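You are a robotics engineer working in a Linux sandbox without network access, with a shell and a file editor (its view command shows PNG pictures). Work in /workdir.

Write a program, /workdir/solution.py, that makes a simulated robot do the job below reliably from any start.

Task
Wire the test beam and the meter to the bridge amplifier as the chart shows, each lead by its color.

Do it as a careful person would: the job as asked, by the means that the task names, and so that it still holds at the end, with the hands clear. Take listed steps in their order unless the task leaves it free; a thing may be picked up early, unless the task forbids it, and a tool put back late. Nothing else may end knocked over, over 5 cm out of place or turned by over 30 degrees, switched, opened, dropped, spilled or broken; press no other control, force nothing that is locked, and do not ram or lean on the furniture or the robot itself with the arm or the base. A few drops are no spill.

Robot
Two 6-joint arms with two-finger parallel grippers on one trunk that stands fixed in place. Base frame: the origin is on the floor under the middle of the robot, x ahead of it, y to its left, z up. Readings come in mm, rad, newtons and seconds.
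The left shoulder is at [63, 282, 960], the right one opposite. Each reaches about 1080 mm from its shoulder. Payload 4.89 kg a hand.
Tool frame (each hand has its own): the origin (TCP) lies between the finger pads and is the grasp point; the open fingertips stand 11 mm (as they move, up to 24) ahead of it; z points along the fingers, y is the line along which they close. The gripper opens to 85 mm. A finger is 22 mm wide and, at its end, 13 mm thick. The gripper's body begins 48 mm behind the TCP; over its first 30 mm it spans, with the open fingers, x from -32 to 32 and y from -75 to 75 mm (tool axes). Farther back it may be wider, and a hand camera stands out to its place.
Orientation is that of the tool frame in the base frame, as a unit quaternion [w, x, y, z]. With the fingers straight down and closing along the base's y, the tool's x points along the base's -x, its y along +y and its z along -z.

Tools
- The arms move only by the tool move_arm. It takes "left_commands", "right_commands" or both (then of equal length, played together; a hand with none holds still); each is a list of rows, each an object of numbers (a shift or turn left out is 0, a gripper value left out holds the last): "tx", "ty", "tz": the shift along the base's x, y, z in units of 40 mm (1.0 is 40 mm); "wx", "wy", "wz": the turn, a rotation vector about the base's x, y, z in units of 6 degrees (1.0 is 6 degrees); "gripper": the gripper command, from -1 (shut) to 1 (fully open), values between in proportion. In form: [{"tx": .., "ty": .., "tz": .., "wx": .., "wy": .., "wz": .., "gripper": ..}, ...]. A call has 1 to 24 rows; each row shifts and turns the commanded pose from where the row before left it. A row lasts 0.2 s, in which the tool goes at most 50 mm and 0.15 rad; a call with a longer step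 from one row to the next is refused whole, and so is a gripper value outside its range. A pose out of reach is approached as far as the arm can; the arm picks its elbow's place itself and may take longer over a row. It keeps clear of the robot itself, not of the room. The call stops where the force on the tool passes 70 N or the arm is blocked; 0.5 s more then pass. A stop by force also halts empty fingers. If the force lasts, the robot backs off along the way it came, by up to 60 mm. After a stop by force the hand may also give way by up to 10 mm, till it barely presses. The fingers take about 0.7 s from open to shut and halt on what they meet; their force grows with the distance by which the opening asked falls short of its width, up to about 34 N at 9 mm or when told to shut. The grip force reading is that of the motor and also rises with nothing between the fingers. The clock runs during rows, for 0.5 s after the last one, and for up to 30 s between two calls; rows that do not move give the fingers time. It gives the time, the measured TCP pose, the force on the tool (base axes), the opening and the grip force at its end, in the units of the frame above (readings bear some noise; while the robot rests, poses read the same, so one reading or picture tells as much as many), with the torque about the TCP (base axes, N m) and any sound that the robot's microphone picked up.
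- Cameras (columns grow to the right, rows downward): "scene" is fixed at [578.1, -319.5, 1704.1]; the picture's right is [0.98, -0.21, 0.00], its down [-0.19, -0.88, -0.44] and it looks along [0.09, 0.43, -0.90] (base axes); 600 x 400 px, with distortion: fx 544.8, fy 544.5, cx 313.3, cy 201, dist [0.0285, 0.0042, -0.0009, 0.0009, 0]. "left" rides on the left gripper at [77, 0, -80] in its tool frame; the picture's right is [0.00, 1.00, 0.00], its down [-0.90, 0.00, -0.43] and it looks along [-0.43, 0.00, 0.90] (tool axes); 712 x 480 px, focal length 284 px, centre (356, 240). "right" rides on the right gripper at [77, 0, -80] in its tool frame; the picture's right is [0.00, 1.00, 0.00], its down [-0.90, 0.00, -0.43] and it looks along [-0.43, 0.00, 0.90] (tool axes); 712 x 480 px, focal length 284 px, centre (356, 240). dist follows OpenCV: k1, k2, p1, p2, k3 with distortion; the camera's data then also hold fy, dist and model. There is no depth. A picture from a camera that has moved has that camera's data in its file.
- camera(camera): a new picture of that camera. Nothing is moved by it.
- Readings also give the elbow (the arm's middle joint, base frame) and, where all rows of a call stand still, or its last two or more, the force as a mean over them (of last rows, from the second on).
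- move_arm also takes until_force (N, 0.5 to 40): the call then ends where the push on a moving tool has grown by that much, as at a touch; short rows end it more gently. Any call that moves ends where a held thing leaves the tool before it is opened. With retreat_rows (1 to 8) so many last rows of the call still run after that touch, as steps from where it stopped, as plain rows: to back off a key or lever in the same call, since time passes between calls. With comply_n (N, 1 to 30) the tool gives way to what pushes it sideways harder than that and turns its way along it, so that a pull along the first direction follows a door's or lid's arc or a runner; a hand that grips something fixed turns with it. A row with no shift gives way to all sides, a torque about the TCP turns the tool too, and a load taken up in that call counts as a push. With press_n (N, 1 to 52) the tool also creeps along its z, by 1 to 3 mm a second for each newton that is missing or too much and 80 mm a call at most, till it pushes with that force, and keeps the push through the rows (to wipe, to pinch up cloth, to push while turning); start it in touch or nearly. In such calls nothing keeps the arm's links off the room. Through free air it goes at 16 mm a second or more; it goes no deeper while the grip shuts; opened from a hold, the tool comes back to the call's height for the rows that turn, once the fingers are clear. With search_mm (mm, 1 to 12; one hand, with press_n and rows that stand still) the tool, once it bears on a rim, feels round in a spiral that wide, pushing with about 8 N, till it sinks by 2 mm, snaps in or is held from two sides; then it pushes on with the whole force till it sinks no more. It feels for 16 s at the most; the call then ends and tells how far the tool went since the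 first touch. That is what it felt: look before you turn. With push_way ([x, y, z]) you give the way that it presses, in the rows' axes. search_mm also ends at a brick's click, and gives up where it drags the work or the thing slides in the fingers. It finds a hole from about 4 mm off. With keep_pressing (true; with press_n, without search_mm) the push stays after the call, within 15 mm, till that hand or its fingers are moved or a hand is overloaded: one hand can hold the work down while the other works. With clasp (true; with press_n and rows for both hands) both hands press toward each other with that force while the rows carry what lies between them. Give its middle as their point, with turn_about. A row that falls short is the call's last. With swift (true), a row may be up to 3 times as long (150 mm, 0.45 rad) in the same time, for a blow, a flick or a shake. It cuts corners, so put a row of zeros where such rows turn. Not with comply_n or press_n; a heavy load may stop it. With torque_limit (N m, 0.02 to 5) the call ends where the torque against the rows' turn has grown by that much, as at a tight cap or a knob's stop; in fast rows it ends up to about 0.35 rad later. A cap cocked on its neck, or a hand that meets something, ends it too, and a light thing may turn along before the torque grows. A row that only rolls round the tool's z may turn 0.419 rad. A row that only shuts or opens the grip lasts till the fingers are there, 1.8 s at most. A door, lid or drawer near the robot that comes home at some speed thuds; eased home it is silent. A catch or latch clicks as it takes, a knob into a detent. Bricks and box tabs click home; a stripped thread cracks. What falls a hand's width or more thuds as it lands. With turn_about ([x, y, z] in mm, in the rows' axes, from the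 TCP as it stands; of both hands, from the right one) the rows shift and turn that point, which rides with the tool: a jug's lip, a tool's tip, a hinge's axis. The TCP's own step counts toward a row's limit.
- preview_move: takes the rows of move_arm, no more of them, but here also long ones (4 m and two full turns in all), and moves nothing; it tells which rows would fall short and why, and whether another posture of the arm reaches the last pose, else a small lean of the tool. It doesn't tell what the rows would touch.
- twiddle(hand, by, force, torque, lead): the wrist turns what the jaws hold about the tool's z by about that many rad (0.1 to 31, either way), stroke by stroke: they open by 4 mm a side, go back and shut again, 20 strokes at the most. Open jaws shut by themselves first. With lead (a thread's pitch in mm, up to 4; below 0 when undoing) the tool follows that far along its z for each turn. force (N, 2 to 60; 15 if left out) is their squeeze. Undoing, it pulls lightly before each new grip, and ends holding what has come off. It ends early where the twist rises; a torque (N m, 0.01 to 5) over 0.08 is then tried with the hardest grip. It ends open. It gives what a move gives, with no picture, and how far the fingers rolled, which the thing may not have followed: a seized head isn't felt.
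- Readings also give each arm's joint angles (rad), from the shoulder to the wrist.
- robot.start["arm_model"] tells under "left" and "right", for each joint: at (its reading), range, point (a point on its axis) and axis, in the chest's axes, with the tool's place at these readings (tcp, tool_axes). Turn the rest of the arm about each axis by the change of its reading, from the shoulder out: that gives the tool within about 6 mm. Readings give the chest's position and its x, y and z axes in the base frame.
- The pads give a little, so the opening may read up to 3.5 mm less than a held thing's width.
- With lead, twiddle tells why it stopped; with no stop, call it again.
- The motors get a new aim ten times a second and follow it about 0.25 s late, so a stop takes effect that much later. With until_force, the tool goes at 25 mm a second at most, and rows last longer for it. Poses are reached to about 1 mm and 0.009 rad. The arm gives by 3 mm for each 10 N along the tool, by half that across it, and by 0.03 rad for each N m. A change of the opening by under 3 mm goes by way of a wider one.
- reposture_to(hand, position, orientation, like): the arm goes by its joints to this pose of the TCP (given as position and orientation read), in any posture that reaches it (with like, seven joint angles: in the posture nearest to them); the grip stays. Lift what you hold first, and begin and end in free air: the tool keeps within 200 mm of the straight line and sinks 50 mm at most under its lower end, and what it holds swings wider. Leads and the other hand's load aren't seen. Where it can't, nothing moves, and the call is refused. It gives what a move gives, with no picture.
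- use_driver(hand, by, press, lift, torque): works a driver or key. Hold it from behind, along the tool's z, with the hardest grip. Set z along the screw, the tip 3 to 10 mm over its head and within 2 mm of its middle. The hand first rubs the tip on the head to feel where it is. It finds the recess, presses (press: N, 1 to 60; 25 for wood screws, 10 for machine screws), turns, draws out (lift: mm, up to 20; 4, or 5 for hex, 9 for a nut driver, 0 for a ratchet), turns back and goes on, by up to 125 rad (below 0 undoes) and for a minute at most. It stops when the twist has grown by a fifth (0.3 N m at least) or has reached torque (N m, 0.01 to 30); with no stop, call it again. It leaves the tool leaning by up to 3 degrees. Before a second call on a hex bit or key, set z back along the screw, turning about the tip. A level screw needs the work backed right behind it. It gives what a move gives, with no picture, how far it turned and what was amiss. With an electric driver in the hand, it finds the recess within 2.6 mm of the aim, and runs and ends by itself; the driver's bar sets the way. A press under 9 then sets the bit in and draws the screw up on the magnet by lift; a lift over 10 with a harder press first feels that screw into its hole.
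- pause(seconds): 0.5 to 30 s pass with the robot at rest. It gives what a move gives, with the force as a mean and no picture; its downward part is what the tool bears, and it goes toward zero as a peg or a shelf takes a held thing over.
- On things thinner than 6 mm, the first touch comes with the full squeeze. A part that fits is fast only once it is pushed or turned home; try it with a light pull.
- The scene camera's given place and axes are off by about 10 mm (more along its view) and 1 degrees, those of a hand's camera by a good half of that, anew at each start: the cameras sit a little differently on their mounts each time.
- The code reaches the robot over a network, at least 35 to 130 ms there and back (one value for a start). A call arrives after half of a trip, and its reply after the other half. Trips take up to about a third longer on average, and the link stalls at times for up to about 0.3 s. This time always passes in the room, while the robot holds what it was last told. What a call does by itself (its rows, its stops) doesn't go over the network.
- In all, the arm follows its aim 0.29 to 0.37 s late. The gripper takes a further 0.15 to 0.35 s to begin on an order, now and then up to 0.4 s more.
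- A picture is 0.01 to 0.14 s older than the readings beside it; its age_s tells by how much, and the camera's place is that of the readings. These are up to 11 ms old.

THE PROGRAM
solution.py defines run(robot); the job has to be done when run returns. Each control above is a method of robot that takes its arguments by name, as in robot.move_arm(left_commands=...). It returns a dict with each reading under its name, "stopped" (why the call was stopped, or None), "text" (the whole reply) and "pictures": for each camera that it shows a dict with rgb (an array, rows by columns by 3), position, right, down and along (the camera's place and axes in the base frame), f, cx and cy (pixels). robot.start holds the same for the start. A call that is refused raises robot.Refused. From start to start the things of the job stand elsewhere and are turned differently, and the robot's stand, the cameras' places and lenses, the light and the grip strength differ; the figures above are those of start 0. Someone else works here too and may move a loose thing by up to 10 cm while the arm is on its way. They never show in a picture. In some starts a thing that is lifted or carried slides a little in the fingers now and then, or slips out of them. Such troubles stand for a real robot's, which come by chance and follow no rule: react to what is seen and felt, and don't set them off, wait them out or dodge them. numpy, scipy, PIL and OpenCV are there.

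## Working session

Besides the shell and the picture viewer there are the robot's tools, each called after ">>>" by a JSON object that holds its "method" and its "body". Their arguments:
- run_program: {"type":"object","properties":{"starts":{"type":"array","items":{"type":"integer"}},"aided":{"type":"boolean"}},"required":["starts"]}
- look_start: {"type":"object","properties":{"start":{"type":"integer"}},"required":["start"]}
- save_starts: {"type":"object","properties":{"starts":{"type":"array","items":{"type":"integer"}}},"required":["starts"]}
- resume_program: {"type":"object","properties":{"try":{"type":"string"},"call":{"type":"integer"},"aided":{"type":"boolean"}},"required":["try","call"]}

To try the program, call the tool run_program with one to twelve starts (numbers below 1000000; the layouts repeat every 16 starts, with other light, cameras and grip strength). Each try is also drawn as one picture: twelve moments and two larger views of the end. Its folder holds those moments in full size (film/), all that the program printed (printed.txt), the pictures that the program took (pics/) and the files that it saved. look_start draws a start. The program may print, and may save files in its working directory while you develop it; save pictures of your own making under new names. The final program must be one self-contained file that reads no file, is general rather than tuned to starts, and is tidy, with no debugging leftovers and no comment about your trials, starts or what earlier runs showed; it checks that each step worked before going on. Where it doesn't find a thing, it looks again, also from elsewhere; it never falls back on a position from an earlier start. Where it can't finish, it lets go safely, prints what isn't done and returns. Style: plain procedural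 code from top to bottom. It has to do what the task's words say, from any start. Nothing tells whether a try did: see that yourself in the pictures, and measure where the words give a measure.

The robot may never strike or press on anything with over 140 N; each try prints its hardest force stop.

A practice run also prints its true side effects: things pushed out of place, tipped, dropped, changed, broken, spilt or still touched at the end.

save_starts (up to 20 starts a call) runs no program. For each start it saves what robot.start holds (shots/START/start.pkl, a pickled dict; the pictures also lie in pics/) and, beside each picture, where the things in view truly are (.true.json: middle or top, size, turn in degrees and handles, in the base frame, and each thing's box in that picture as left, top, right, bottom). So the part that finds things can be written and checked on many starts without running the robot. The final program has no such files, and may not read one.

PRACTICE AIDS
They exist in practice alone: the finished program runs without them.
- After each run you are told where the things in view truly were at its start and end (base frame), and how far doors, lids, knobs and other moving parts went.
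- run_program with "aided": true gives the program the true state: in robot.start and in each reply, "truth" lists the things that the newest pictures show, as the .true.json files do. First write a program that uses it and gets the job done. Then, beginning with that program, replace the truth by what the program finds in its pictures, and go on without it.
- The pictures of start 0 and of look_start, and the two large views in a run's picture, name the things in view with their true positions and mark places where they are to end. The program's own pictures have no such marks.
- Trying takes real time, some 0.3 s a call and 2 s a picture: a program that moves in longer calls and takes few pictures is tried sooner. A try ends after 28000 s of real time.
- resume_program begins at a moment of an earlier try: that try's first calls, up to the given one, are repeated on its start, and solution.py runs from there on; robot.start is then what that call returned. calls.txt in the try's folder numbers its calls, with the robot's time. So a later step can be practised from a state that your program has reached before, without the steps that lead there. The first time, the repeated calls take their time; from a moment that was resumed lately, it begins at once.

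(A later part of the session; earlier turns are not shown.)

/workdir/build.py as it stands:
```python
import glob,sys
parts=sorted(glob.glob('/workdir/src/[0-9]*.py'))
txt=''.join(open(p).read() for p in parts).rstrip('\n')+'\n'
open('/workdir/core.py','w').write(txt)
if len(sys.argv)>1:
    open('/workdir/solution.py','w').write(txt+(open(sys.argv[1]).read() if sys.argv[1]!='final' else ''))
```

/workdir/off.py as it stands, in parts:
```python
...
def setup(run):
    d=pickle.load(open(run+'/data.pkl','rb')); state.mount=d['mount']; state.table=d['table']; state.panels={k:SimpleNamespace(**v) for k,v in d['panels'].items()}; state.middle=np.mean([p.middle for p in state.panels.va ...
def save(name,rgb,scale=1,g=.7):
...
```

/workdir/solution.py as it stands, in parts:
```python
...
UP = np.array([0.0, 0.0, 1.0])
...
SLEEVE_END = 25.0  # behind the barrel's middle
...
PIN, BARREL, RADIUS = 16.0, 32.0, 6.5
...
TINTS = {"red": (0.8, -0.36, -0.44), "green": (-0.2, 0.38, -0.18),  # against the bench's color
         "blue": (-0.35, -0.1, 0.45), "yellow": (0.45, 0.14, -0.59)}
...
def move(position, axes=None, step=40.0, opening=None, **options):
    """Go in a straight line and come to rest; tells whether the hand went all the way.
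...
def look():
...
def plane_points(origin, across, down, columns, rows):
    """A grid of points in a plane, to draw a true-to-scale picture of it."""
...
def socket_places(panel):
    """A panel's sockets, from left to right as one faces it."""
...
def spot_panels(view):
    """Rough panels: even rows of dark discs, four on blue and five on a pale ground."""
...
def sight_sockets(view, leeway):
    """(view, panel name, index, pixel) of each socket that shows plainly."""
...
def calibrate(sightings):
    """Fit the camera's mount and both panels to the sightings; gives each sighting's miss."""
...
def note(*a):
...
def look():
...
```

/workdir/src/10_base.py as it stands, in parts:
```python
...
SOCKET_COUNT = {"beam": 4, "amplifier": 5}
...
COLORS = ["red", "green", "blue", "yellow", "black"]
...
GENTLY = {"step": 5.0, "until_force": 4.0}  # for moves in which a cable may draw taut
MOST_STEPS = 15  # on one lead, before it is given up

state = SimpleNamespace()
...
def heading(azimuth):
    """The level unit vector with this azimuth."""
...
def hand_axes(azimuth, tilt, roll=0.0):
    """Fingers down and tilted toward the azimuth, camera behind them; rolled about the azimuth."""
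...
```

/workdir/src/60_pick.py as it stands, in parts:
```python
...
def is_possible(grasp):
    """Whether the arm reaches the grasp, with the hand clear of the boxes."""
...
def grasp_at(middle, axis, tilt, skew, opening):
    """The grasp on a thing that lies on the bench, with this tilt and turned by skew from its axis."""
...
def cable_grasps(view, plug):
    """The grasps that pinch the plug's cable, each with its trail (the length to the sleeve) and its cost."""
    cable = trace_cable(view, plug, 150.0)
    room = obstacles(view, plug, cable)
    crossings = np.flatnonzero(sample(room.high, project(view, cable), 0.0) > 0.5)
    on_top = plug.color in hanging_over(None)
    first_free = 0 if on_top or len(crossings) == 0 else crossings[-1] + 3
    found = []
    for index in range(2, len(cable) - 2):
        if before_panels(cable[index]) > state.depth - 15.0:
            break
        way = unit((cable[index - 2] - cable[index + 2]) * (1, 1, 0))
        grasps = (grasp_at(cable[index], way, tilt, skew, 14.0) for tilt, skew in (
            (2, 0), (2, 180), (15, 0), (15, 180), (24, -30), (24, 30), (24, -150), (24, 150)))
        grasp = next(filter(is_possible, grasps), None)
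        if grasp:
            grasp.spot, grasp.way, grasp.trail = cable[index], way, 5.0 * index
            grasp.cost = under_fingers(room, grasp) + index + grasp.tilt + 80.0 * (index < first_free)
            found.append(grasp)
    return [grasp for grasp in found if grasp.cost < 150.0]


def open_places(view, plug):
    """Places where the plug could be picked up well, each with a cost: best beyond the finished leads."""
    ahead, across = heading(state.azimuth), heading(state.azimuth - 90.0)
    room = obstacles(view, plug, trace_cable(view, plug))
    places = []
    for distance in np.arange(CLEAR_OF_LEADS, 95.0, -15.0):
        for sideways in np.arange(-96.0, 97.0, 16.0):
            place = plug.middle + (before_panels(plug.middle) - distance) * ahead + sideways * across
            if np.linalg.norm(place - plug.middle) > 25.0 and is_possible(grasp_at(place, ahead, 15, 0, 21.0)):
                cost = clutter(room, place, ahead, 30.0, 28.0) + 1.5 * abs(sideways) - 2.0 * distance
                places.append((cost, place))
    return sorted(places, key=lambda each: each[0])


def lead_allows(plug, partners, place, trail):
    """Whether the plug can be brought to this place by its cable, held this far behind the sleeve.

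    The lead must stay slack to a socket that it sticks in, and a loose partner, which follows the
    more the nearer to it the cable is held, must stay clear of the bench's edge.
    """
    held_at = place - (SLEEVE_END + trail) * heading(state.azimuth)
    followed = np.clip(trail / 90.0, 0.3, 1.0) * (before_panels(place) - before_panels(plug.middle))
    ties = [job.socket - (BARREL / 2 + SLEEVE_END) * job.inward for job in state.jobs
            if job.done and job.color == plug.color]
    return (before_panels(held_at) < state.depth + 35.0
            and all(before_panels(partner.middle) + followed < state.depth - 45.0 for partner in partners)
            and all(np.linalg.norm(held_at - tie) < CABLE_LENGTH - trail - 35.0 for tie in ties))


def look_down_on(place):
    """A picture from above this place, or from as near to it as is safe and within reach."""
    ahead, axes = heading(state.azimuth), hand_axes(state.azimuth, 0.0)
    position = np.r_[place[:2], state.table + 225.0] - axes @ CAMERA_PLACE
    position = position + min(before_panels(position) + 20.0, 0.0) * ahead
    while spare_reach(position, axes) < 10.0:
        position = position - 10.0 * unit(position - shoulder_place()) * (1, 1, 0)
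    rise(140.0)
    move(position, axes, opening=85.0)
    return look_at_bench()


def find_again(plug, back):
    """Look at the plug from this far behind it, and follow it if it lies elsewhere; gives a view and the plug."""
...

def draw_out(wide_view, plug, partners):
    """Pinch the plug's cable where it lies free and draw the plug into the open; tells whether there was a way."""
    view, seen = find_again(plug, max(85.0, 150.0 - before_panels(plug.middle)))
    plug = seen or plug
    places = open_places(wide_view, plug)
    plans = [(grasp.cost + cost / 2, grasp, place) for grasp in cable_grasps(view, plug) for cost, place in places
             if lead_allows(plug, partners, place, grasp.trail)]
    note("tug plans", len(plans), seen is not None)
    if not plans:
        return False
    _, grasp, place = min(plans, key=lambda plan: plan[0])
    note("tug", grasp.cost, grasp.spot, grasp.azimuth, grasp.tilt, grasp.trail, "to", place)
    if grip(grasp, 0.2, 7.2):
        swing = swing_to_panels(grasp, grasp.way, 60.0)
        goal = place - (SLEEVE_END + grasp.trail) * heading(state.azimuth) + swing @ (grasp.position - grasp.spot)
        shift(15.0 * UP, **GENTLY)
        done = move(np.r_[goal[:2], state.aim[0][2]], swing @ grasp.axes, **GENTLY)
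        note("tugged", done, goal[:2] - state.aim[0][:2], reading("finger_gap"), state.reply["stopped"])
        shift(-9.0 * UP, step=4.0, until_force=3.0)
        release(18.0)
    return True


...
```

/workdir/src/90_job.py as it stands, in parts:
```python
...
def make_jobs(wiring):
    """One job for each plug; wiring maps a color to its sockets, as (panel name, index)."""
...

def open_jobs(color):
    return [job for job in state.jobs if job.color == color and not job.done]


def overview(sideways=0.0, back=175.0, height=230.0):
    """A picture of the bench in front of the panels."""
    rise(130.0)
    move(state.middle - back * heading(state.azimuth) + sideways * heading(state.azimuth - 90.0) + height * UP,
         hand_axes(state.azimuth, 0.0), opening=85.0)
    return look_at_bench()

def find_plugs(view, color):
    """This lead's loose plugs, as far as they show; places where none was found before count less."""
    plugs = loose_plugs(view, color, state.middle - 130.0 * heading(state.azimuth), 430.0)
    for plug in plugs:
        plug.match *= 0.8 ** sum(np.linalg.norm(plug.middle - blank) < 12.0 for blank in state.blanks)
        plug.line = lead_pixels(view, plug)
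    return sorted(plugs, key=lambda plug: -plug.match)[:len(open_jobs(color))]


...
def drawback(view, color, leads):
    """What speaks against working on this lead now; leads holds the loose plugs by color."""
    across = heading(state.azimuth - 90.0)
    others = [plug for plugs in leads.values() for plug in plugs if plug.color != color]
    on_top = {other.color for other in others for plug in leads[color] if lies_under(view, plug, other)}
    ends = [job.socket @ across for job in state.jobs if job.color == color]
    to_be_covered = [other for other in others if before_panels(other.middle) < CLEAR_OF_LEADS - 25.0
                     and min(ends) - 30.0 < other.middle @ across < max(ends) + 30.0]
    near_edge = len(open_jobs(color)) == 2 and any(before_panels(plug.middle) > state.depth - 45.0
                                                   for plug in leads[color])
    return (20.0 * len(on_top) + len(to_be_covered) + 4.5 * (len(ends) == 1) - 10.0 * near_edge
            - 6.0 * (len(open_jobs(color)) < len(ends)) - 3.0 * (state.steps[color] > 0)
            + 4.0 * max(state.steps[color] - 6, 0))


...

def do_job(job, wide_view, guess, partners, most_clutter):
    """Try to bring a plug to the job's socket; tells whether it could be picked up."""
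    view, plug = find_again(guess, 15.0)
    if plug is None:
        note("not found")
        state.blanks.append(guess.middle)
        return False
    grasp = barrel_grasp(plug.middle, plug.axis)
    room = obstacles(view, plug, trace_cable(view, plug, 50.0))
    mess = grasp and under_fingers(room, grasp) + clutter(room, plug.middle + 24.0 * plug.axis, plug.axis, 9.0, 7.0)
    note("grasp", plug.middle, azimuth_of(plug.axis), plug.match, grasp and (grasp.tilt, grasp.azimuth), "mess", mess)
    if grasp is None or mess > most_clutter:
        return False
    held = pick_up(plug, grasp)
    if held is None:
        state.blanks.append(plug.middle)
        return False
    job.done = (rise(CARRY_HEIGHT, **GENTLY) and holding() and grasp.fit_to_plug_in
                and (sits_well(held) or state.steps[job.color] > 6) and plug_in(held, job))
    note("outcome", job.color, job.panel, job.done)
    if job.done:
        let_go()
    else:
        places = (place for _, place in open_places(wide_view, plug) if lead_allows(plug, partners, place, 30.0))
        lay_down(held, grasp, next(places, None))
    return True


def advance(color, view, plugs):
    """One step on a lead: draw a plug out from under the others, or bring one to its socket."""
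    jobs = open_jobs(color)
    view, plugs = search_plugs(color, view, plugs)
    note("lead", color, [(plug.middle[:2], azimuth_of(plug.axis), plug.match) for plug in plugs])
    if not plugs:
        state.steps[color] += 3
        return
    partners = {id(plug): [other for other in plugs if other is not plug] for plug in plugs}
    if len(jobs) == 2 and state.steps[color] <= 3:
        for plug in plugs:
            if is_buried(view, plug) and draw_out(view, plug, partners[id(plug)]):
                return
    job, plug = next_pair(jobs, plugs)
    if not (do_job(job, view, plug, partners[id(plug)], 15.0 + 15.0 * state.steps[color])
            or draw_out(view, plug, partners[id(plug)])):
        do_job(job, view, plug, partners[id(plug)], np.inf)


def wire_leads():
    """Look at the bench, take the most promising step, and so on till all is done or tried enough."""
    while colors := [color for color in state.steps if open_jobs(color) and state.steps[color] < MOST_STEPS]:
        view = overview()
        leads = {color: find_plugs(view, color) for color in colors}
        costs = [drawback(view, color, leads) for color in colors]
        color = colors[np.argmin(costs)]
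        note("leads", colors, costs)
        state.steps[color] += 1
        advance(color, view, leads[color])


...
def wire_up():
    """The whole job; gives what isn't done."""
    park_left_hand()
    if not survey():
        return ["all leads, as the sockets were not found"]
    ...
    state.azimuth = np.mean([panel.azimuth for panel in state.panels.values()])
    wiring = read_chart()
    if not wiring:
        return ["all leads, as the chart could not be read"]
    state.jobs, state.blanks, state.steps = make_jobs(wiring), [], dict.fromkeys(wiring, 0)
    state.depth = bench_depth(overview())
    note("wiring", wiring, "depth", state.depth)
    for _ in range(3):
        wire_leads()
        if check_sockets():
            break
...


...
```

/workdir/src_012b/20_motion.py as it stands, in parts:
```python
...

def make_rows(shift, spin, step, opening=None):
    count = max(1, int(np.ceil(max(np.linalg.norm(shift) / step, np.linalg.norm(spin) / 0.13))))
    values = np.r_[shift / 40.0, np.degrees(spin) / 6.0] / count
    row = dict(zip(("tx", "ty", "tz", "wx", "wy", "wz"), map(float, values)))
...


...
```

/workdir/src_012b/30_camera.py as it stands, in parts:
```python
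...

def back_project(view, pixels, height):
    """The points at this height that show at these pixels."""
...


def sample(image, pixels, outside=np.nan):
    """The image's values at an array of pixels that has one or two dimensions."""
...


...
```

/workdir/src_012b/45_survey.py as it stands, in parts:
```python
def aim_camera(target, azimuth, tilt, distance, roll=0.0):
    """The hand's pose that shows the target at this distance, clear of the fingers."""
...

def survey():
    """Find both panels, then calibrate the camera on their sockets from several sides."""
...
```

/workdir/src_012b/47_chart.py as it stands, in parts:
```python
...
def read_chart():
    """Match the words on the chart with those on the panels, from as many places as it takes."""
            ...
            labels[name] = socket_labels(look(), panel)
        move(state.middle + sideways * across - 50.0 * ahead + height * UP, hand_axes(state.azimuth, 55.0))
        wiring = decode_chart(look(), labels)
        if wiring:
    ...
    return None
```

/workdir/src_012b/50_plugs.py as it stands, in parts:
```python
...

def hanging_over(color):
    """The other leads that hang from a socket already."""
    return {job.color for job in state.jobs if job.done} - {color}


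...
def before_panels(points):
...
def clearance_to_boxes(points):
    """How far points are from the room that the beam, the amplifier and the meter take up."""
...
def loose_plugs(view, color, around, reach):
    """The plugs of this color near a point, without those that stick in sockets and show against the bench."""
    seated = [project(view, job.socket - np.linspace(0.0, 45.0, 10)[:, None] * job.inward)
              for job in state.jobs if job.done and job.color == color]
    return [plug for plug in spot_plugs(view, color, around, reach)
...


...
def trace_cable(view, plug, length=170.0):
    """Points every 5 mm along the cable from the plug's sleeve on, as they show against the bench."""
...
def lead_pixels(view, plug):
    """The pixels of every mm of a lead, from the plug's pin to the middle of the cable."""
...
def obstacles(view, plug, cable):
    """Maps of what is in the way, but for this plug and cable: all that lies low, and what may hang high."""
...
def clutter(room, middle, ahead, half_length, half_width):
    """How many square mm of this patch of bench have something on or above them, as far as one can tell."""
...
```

View /workdir/v/m.png

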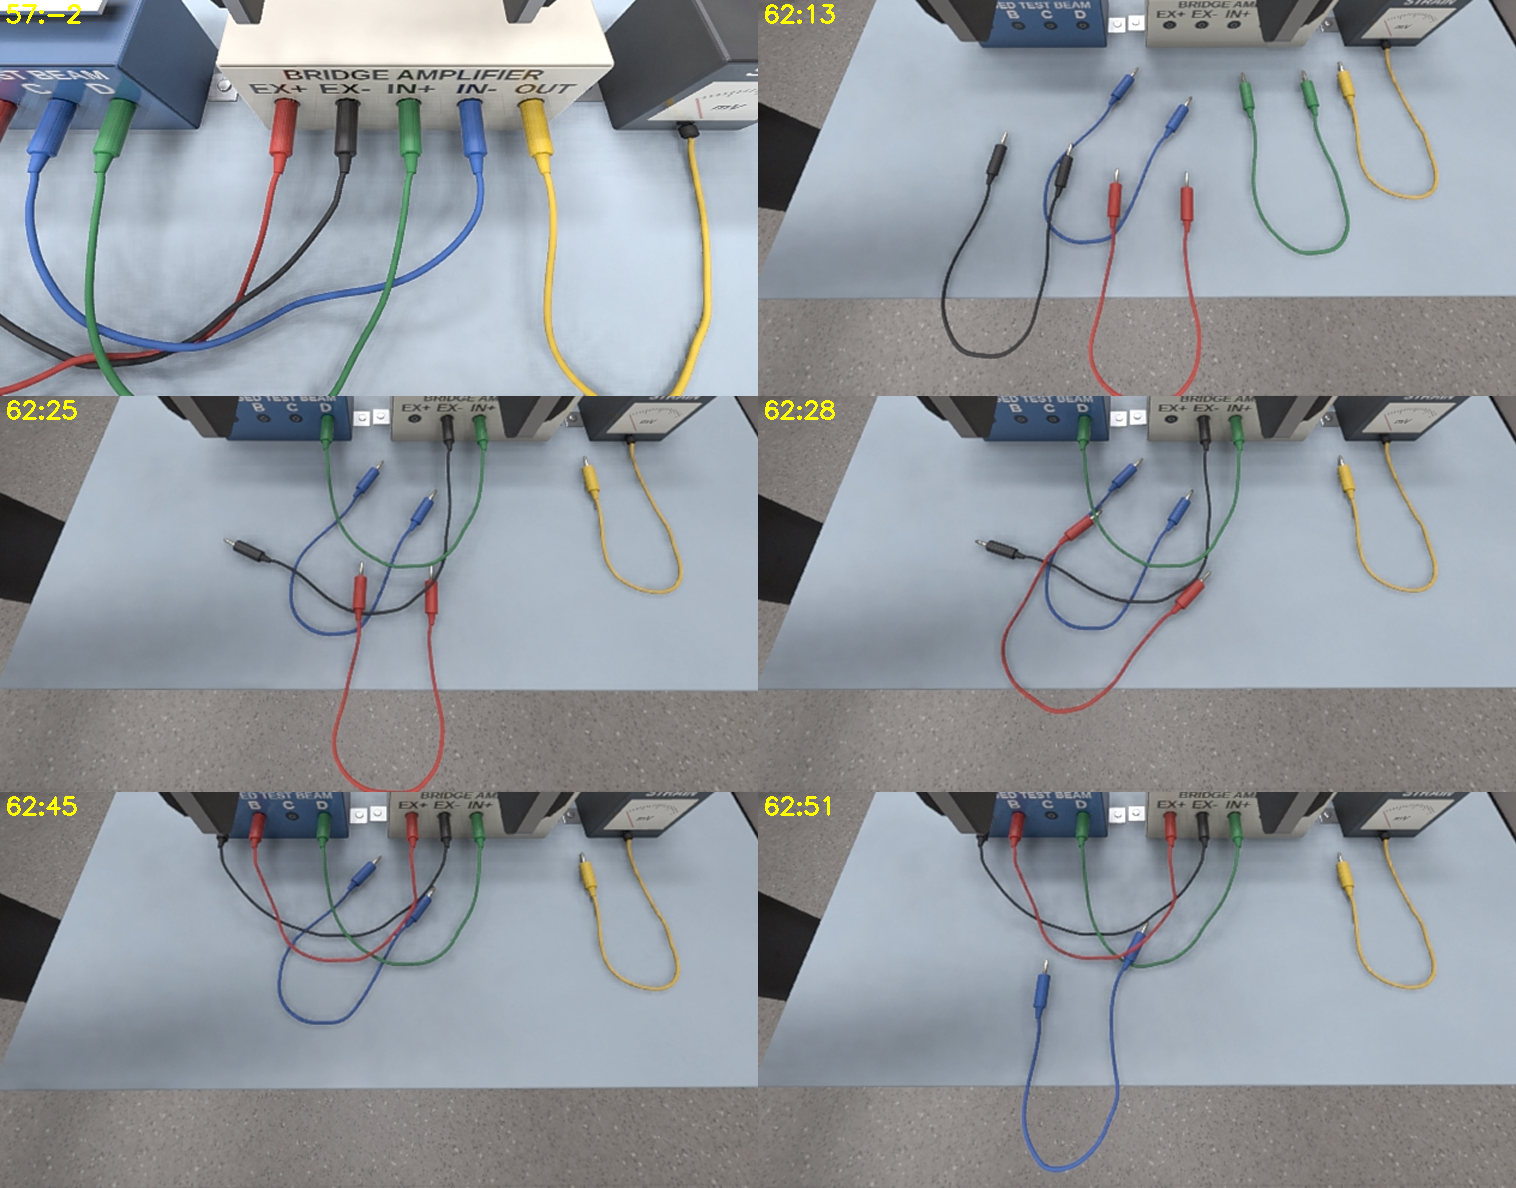

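```bash
cd /workdir && cp -r src src_013 && python3 - <<'EOF'
def edit(path, *pairs):
    s=open(path).read()
    for a,b in pairs:
        assert s.count(a)==1,(path,a,s.count(a))
        s=s.replace(a,b)
    open(path,'w').write(s)

# survey with retries
s=open('src/45_survey.py').read()
a=s.index('def survey():')
s=s[:a]+'''def measure_panels():
    """Calibrate the camera and the rough panels on their sockets from several sides; tells whether that fits."""
    beam, amplifier = state.panels["beam"], state.panels["amplifier"]
    between = (socket_places(beam)[-1] + socket_places(amplifier)[0]) / 2
    views, sightings = [], []
    for target, slew, tilt, distance, roll in (
            (between, 0, 45, 260, 0), (amplifier.middle, -35, 40, 190, 0),
            (amplifier.middle, 0, 55, 170, 25), (amplifier.middle, 30, 35, 190, 0),
            (beam.middle, 35, 40, 190, 0), (beam.middle, 0, 55, 170, -25),
            (beam.middle, -30, 35, 190, 0), (between - 60 * heading(beam.azimuth), 0, 15, 190, 0)):
        move(*aim_camera(target, beam.azimuth + slew, tilt, distance, roll))
        views.append(look())
        sightings += sight_sockets(views[-1], 10.0)
        if not sightings:
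            return False
        calibrate(sightings)
    sightings = [each for view in views for each in sight_sockets(view, 3.0)]
    counts = [sum(name == panel for _, name, _, _ in sightings) for panel in state.panels]
    return min(counts) >= 8 and np.median(calibrate(sightings)) < 0.6


def survey():
    """Look for both panels from one place after another, and measure them; tells whether that worked."""
    state.mount, state.panels = np.zeros(6), {}
    for place in ((620, -210, 1010), (620, -130, 960), (500, -260, 960), (740, -260, 960),
                  (620, -340, 1010), (620, -40, 1060)):
        move(np.array(place, float), hand_axes(90, 30), opening=85.0)
        state.panels.update(spot_panels(look()))
        if len(state.panels) == len(SOCKET_COUNT):
            if measure_panels():
                return True
            state.mount, state.panels = np.zeros(6), {}
    return False
'''
open('src/45_survey.py','w').write(s)

edit('src/50_plugs.py',
('''def hanging_over(color):
    """The other leads that hang from a socket already."""''','''def open_jobs(color):
    return [job for job in state.jobs if job.color == color and not job.done]


def done_jobs(color):
    return [job for job in state.jobs if job.color == color and job.done]


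def hanging_over(color):
    """The other leads that hang from a socket already."""'''),
('''    return {job.color for job in state.jobs if job.done} - {color}
''','''    return [other for other in COLORS if other != color and done_jobs(other)]
'''),
('''[:, None] * job.inward)
              for job in state.jobs if job.done and job.color == color]''','''[:, None] * job.inward)
              for job in done_jobs(color)]'''),
)
edit('src/60_pick.py',
('''    on_top = plug.color in hanging_over(None)
    first_free = 0 if on_top or len(crossings) == 0 else crossings[-1] + 3
''','''    first_free = crossings[-1] + 3 if len(crossings) and not done_jobs(plug.color) else 0
'''),
('''job.inward for job in state.jobs
            if job.done and job.color == plug.color]''','''job.inward for job in done_jobs(plug.color)]'''),
('''def draw_out(wide_view, plug, partners):''','''def draw_out(wide_view, guess):'''),
('''    view, seen = find_again(plug, max(85.0, 150.0 - before_panels(plug.middle)))
    plug = seen or plug
''','''    view, plug = find_again(guess, max(85.0, 150.0 - before_panels(guess.middle)))
    note("seen again", plug is not None)
    plug = plug or guess
'''),
('''if lead_allows(plug, partners, place, grasp.trail)]
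    note("tug plans", len(plans), seen is not None)''','''if lead_allows(plug, guess.partners, place, grasp.trail)]
    note("tug plans", len(plans))'''),
('''        done = move(np.r_[goal[:2], state.aim[0][2]], swing @ grasp.axes, **GENTLY)
        note("tugged", done, goal''','''        move(np.r_[goal[:2], state.aim[0][2]], swing @ grasp.axes, **GENTLY)
        note("tugged", goal'''),
)
edit('src/90_job.py',
('''def open_jobs(color):
    return [job for job in state.jobs if job.color == color and not job.done]


''',''),
('''        plug.line = lead_pixels(view, plug)
    return sorted(plugs, key=lambda plug: -plug.match)[:len(open_jobs(color))]
''','''    plugs = sorted(plugs, key=lambda plug: -plug.match)[:len(open_jobs(color))]
    for plug in plugs:
        plug.line = lead_pixels(view, plug)
        plug.partners = [other for other in plugs if other is not plug]
    return plugs
'''),
('''- 6.0 * (len(open_jobs(color)) < len(ends))''','''- 6.0 * len(done_jobs(color))'''),
('''def do_job(job, wide_view, guess, partners, most_clutter):''','''def do_job(job, wide_view, guess, most_clutter):'''),
('''if lead_allows(plug, partners, place, 30.0))''','''if lead_allows(plug, guess.partners, place, 30.0))'''),
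('''    partners = {id(plug): [other for other in plugs if other is not plug] for plug in plugs}
''',''),
('''draw_out(view, plug, partners[id(plug)]):
                return''','''draw_out(view, plug):
                return'''),
('''    if not (do_job(job, view, plug, partners[id(plug)], 15.0 + 15.0 * state.steps[color])
            or draw_out(view, plug, partners[id(plug)])):
        do_job(job, view, plug, partners[id(plug)], np.inf)
''','''    if not (do_job(job, view, plug, 15.0 + 15.0 * state.steps[color]) or draw_out(view, plug)):
        do_job(job, view, plug, np.inf)
'''),
('''    while colors := [color for color in state.steps if open_jobs(color) and state.steps[color] < MOST_STEPS]:''',
'''    state.blanks, state.steps = [], dict.fromkeys(COLORS, 0)
    while colors := [color for color in COLORS if open_jobs(color) and state.steps[color] < MOST_STEPS]:'''),
('''    state.jobs, state.blanks, state.steps = make_jobs(wiring), [], dict.fromkeys(wiring, 0)
''','''    state.jobs = make_jobs(wiring)
'''),
('''    for _ in range(3):
        wire_leads()''','''    for _ in range(ROUNDS):
        wire_leads()'''),
)
edit('src/10_base.py',('''MOST_STEPS = 15  # on one lead, before it is given up''','''ROUNDS, MOST_STEPS = 3, 12  # rounds of wiring and checking, and steps on one lead in a round'''))
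s=open('build.py').read()
s=s.replace("open('/workdir/solution.py','w').write(txt+(open(sys.argv[1]).read() if sys.argv[1]!='final' else ''))",
"open('/workdir/solution.py','w').write(txt+open(sys.argv[1]).read() if sys.argv[1]!='final' else ''.join(l for l in txt.splitlines(True) if not l.lstrip().startswith('note(')))")
open('build.py','w').write(s)
EOF
python3 build.py final && python3 -c "import solution" && awk 'length>118{print FILENAME":"FNR": "length": "$0}' solution.py; grep -n "note" solution.py; wc solution.py
```

```text
solution.py:401: 120:             chosen = [np.linalg.norm(bars - guess, axis=2).sum(1).argmin() for guess in np.linspace(top, bottom, count)]
solution.py:651: 119:     grid = plane_points(np.r_[around[:2], state.table + RADIUS], heading(state.azimuth - 90.0), heading(state.azimuth),
solution.py:665: 120:     on_bench = (before_panels(grid) > -25.0) & (before_panels(grid) < state.depth) & (clearance_to_boxes(grid) > RADIUS)
solution.py:724: 120:     points = np.vstack([plug.middle + np.outer(np.arange(30.0, -SLEEVE_END, -5.0), plug.axis), trace_cable(view, plug)])
solution.py:753: 127:     return SimpleNamespace(view=view, high=np.max([0.0 * rest] + [leads[color] for color in hanging_over(plug.color)], axis=0),
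solution.py:1164: 122:     turned = wrap(azimuth_of(partner.axis) - state.azimuth) + 0.55 * (job.socket - plug.middle) @ np.cross(job.inward, UP)
solution.py:1199: 119:         places = (place for _, place in open_places(wide_view, plug) if lead_allows(plug, guess.partners, place, 30.0))
1233:    """Look at each socket, note whether its plug is in and push home any that stands out; tells if all was well."""
 1277  7631 62754 solution.py
```

```bash
cd /workdir && python3 - <<'EOF'
import glob,re
for p in glob.glob('src/[0-9]*.py'):
    s=open(p).read()
    s=s.replace('heading(state.azimuth - 90.0)','state.across').replace('heading(state.azimuth)','state.ahead')
    open(p,'w').write(s)
def edit(path, *pairs):
    s=open(path).read()
    for a,b in pairs:
        assert s.count(a)==1,(path,a,s.count(a))
        s=s.replace(a,b)
    open(path,'w').write(s)
edit('src/90_job.py',
('''    wiring = read_chart()
''','''    state.ahead, state.across = heading(state.azimuth), heading(state.azimuth - 90.0)
    wiring = read_chart()
'''),
('''    across = state.across
''',''),
('job.socket @ across for','job.socket @ state.across for'),
('other.middle @ across <','other.middle @ state.across <'),
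('@ np.cross(job.inward, UP)\n','@ state.across\n'),
('''        places = (place for _, place in open_places(wide_view, plug) if lead_allows(plug, guess.partners, place, 30.0))
''','''        places = (place for _, place in open_places(wide_view, plug)
                  if lead_allows(plug, guess.partners, place, 30.0))
'''),
('"""Look at each socket, note whether its plug is in and push home any that stands out; tells if all was well."""','"""See which plugs are in their sockets and push home any that stands out; tells whether all was well."""'),
)
edit('src/47_chart.py',
('''    ahead, across = state.ahead, state.across
''',''),
('''        move(state.middle + sideways * across - 50.0 * ahead + height * UP, hand_axes(state.azimuth, 55.0))
''','''        move(state.middle + sideways * state.across - 50.0 * state.ahead + height * UP, hand_axes(state.azimuth, 55.0))
'''.replace("UP, hand_axes","UP,\n             hand_axes")),
('''            chosen = [np.linalg.norm(bars - guess, axis=2).sum(1).argmin() for guess in np.linspace(top, bottom, count)]
''','''            chosen = [np.linalg.norm(bars - guess, axis=2).sum(1).argmin()
                      for guess in np.linspace(top, bottom, count)]
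'''),
)
edit('src/50_plugs.py',
('''    ahead = state.ahead
    grid = plane_points(np.r_[state.middle[:2], state.table], np.cross(ahead, UP), -ahead,
''','''    grid = plane_points(np.r_[state.middle[:2], state.table], state.across, -state.ahead,
'''),
('''    on_bench = (before_panels(grid) > -25.0) & (before_panels(grid) < state.depth) & (clearance_to_boxes(grid) > RADIUS)
    score = np.max(scores, axis=0) * on_bench
''','''    on_bench = (before_panels(grid) > -25.0) & (before_panels(grid) < state.depth)
    score = np.max(scores, axis=0) * on_bench * (clearance_to_boxes(grid) > RADIUS)
'''),
('''    points = np.vstack([plug.middle + np.outer(np.arange(30.0, -SLEEVE_END, -5.0), plug.axis), trace_cable(view, plug)])
''','''    on_plug = plug.middle + np.outer(np.arange(30.0, -SLEEVE_END, -5.0), plug.axis)
    points = np.vstack([on_plug, trace_cable(view, plug)])
'''),
('''    return SimpleNamespace(view=view, high=np.max([0.0 * rest] + [leads[color] for color in hanging_over(plug.color)], axis=0),
                           low=np.max([edges * rest, 1 - view.clear] + [leads[color] for color in TINTS], axis=0))
''','''    low = np.max([edges * rest, 1 - view.clear] + [leads[color] for color in TINTS], axis=0)
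    high = np.max([np.zeros_like(rest)] + [leads[color] for color in hanging_over(plug.color)], axis=0)
    return SimpleNamespace(view=view, low=low, high=high)
'''),
)
edit('src/60_pick.py',
('''    ahead, across = state.ahead, state.across
    room = obstacles(view, plug, trace_cable(view, plug))
    places = []
''','''    room = obstacles(view, plug, trace_cable(view, plug))
    places = []
'''),
('''            place = plug.middle + (before_panels(plug.middle) - distance) * ahead + sideways * across
            if np.linalg.norm(place - plug.middle) > 25.0 and is_possible(grasp_at(place, ahead, 15, 0, 21.0)):
                cost = clutter(room, place, ahead, 30.0, 28.0) + 1.5 * abs(sideways) - 2.0 * distance
''','''            place = plug.middle + (before_panels(plug.middle) - distance) * state.ahead + sideways * state.across
            if np.linalg.norm(place - plug.middle) > 25.0 and is_possible(grasp_at(place, state.ahead, 15, 0, 21.0)):
                cost = clutter(room, place, state.ahead, 30.0, 28.0) + 1.5 * abs(sideways) - 2.0 * distance
'''),
('''    ahead, axes = state.ahead, hand_axes(state.azimuth, 0.0)
''','''    axes = hand_axes(state.azimuth, 0.0)
'''),
('min(before_panels(position) + 20.0, 0.0) * ahead','min(before_panels(position) + 20.0, 0.0) * state.ahead'),
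)
edit('off.py',("state.depth=330.; return d","state.depth=330.; state.ahead,state.across=heading(state.azimuth),heading(state.azimuth-90.); return d"))
EOF
python3 build.py final && awk 'length>118{print FILENAME":"FNR": "length": "$0}' solution.py; cat > lint.py <<'EOF'
import ast,builtins,sys,symtable
src=open('/workdir/solution.py').read(); t=ast.parse(src)
top={n.name for n in t.body if isinstance(n,ast.FunctionDef)}|{x.id for n in t.body if isinstance(n,ast.Assign) for x in ast.walk(n) if isinstance(x,ast.Name) and isinstance(x.ctx,ast.Store)}|{a.asname or a.name for n in t.body if isinstance(n,(ast.Import,ast.ImportFrom)) for a in n.names}
used={x.id for x in ast.walk(t) if isinstance(x,ast.Name) and isinstance(x.ctx,ast.Load)}
print('unused top:',top-used)
def walk(st):
    for s in st.get_symbols():
        if s.is_global() and s.is_referenced() and s.get_name() not in top and not hasattr(builtins,s.get_name()): print('undefined',st.get_name(),s.get_name())
    for c in st.get_children(): walk(c)
walk(symtable.symtable(src,'s','exec'))
for f in t.body:
    if isinstance(f,ast.FunctionDef):
        st={x.id for x in ast.walk(f) if isinstance(x,ast.Name) and isinstance(x.ctx,ast.Store)}|{a.arg for a in f.args.args}
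        ld={x.id for x in ast.walk(f) if isinstance(x,ast.Name) and isinstance(x.ctx,ast.Load)}
        if st-ld-{'_'}: print('unused in',f.name,st-ld-{'_'})
        if st&top: print('shadow in',f.name,st&top)
EOF
python3 lint.py; python3 build.py dev_log.py; python3 t17.py 2>&1 | sed 's/lead_allows//' | tail -5
```

```text
unused top: {'run', 'back_project'}
shadow in make_rows {'shift'}
   [668.  -9. 746.] 91 0.95 (15, 91, np.float64(47.4)) 0.01s buried True
     plans 1323 (20.0, np.float64(6.0), 2, array([668., -84., 746.]), 190) 0.92s
   [737. -82. 746.] 93 0.91 (15, 93, np.float64(118.6)) 0.01s buried False
     plans 595 (25.0, np.float64(7.0), 2, array([769., -84., 746.]), 190) 0.77s
   first beam [668.  -9. 746.]
```

```bash
cd /workdir && python3 - <<'EOF'
def edit(path, *pairs):
    s=open(path).read()
    for a,b in pairs:
        assert s.count(a)==1,(path,a,s.count(a))
        s=s.replace(a,b)
    open(path,'w').write(s)
s=open('src/30_camera.py').read(); a=s.index('def back_project'); b=s.index('def sample(')
open('src/30_camera.py','w').write(s[:a]+s[b:])
edit('src/20_motion.py',('def make_rows(shift, spin','def make_rows(offset, spin'),('np.linalg.norm(shift) / step','np.linalg.norm(offset) / step'),('np.r_[shift / 40.0','np.r_[offset / 40.0'))
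EOF
python3 build.py final; python3 lint.py; python3 build.py dev_log.py
```

```text
unused top: {'run'}
```

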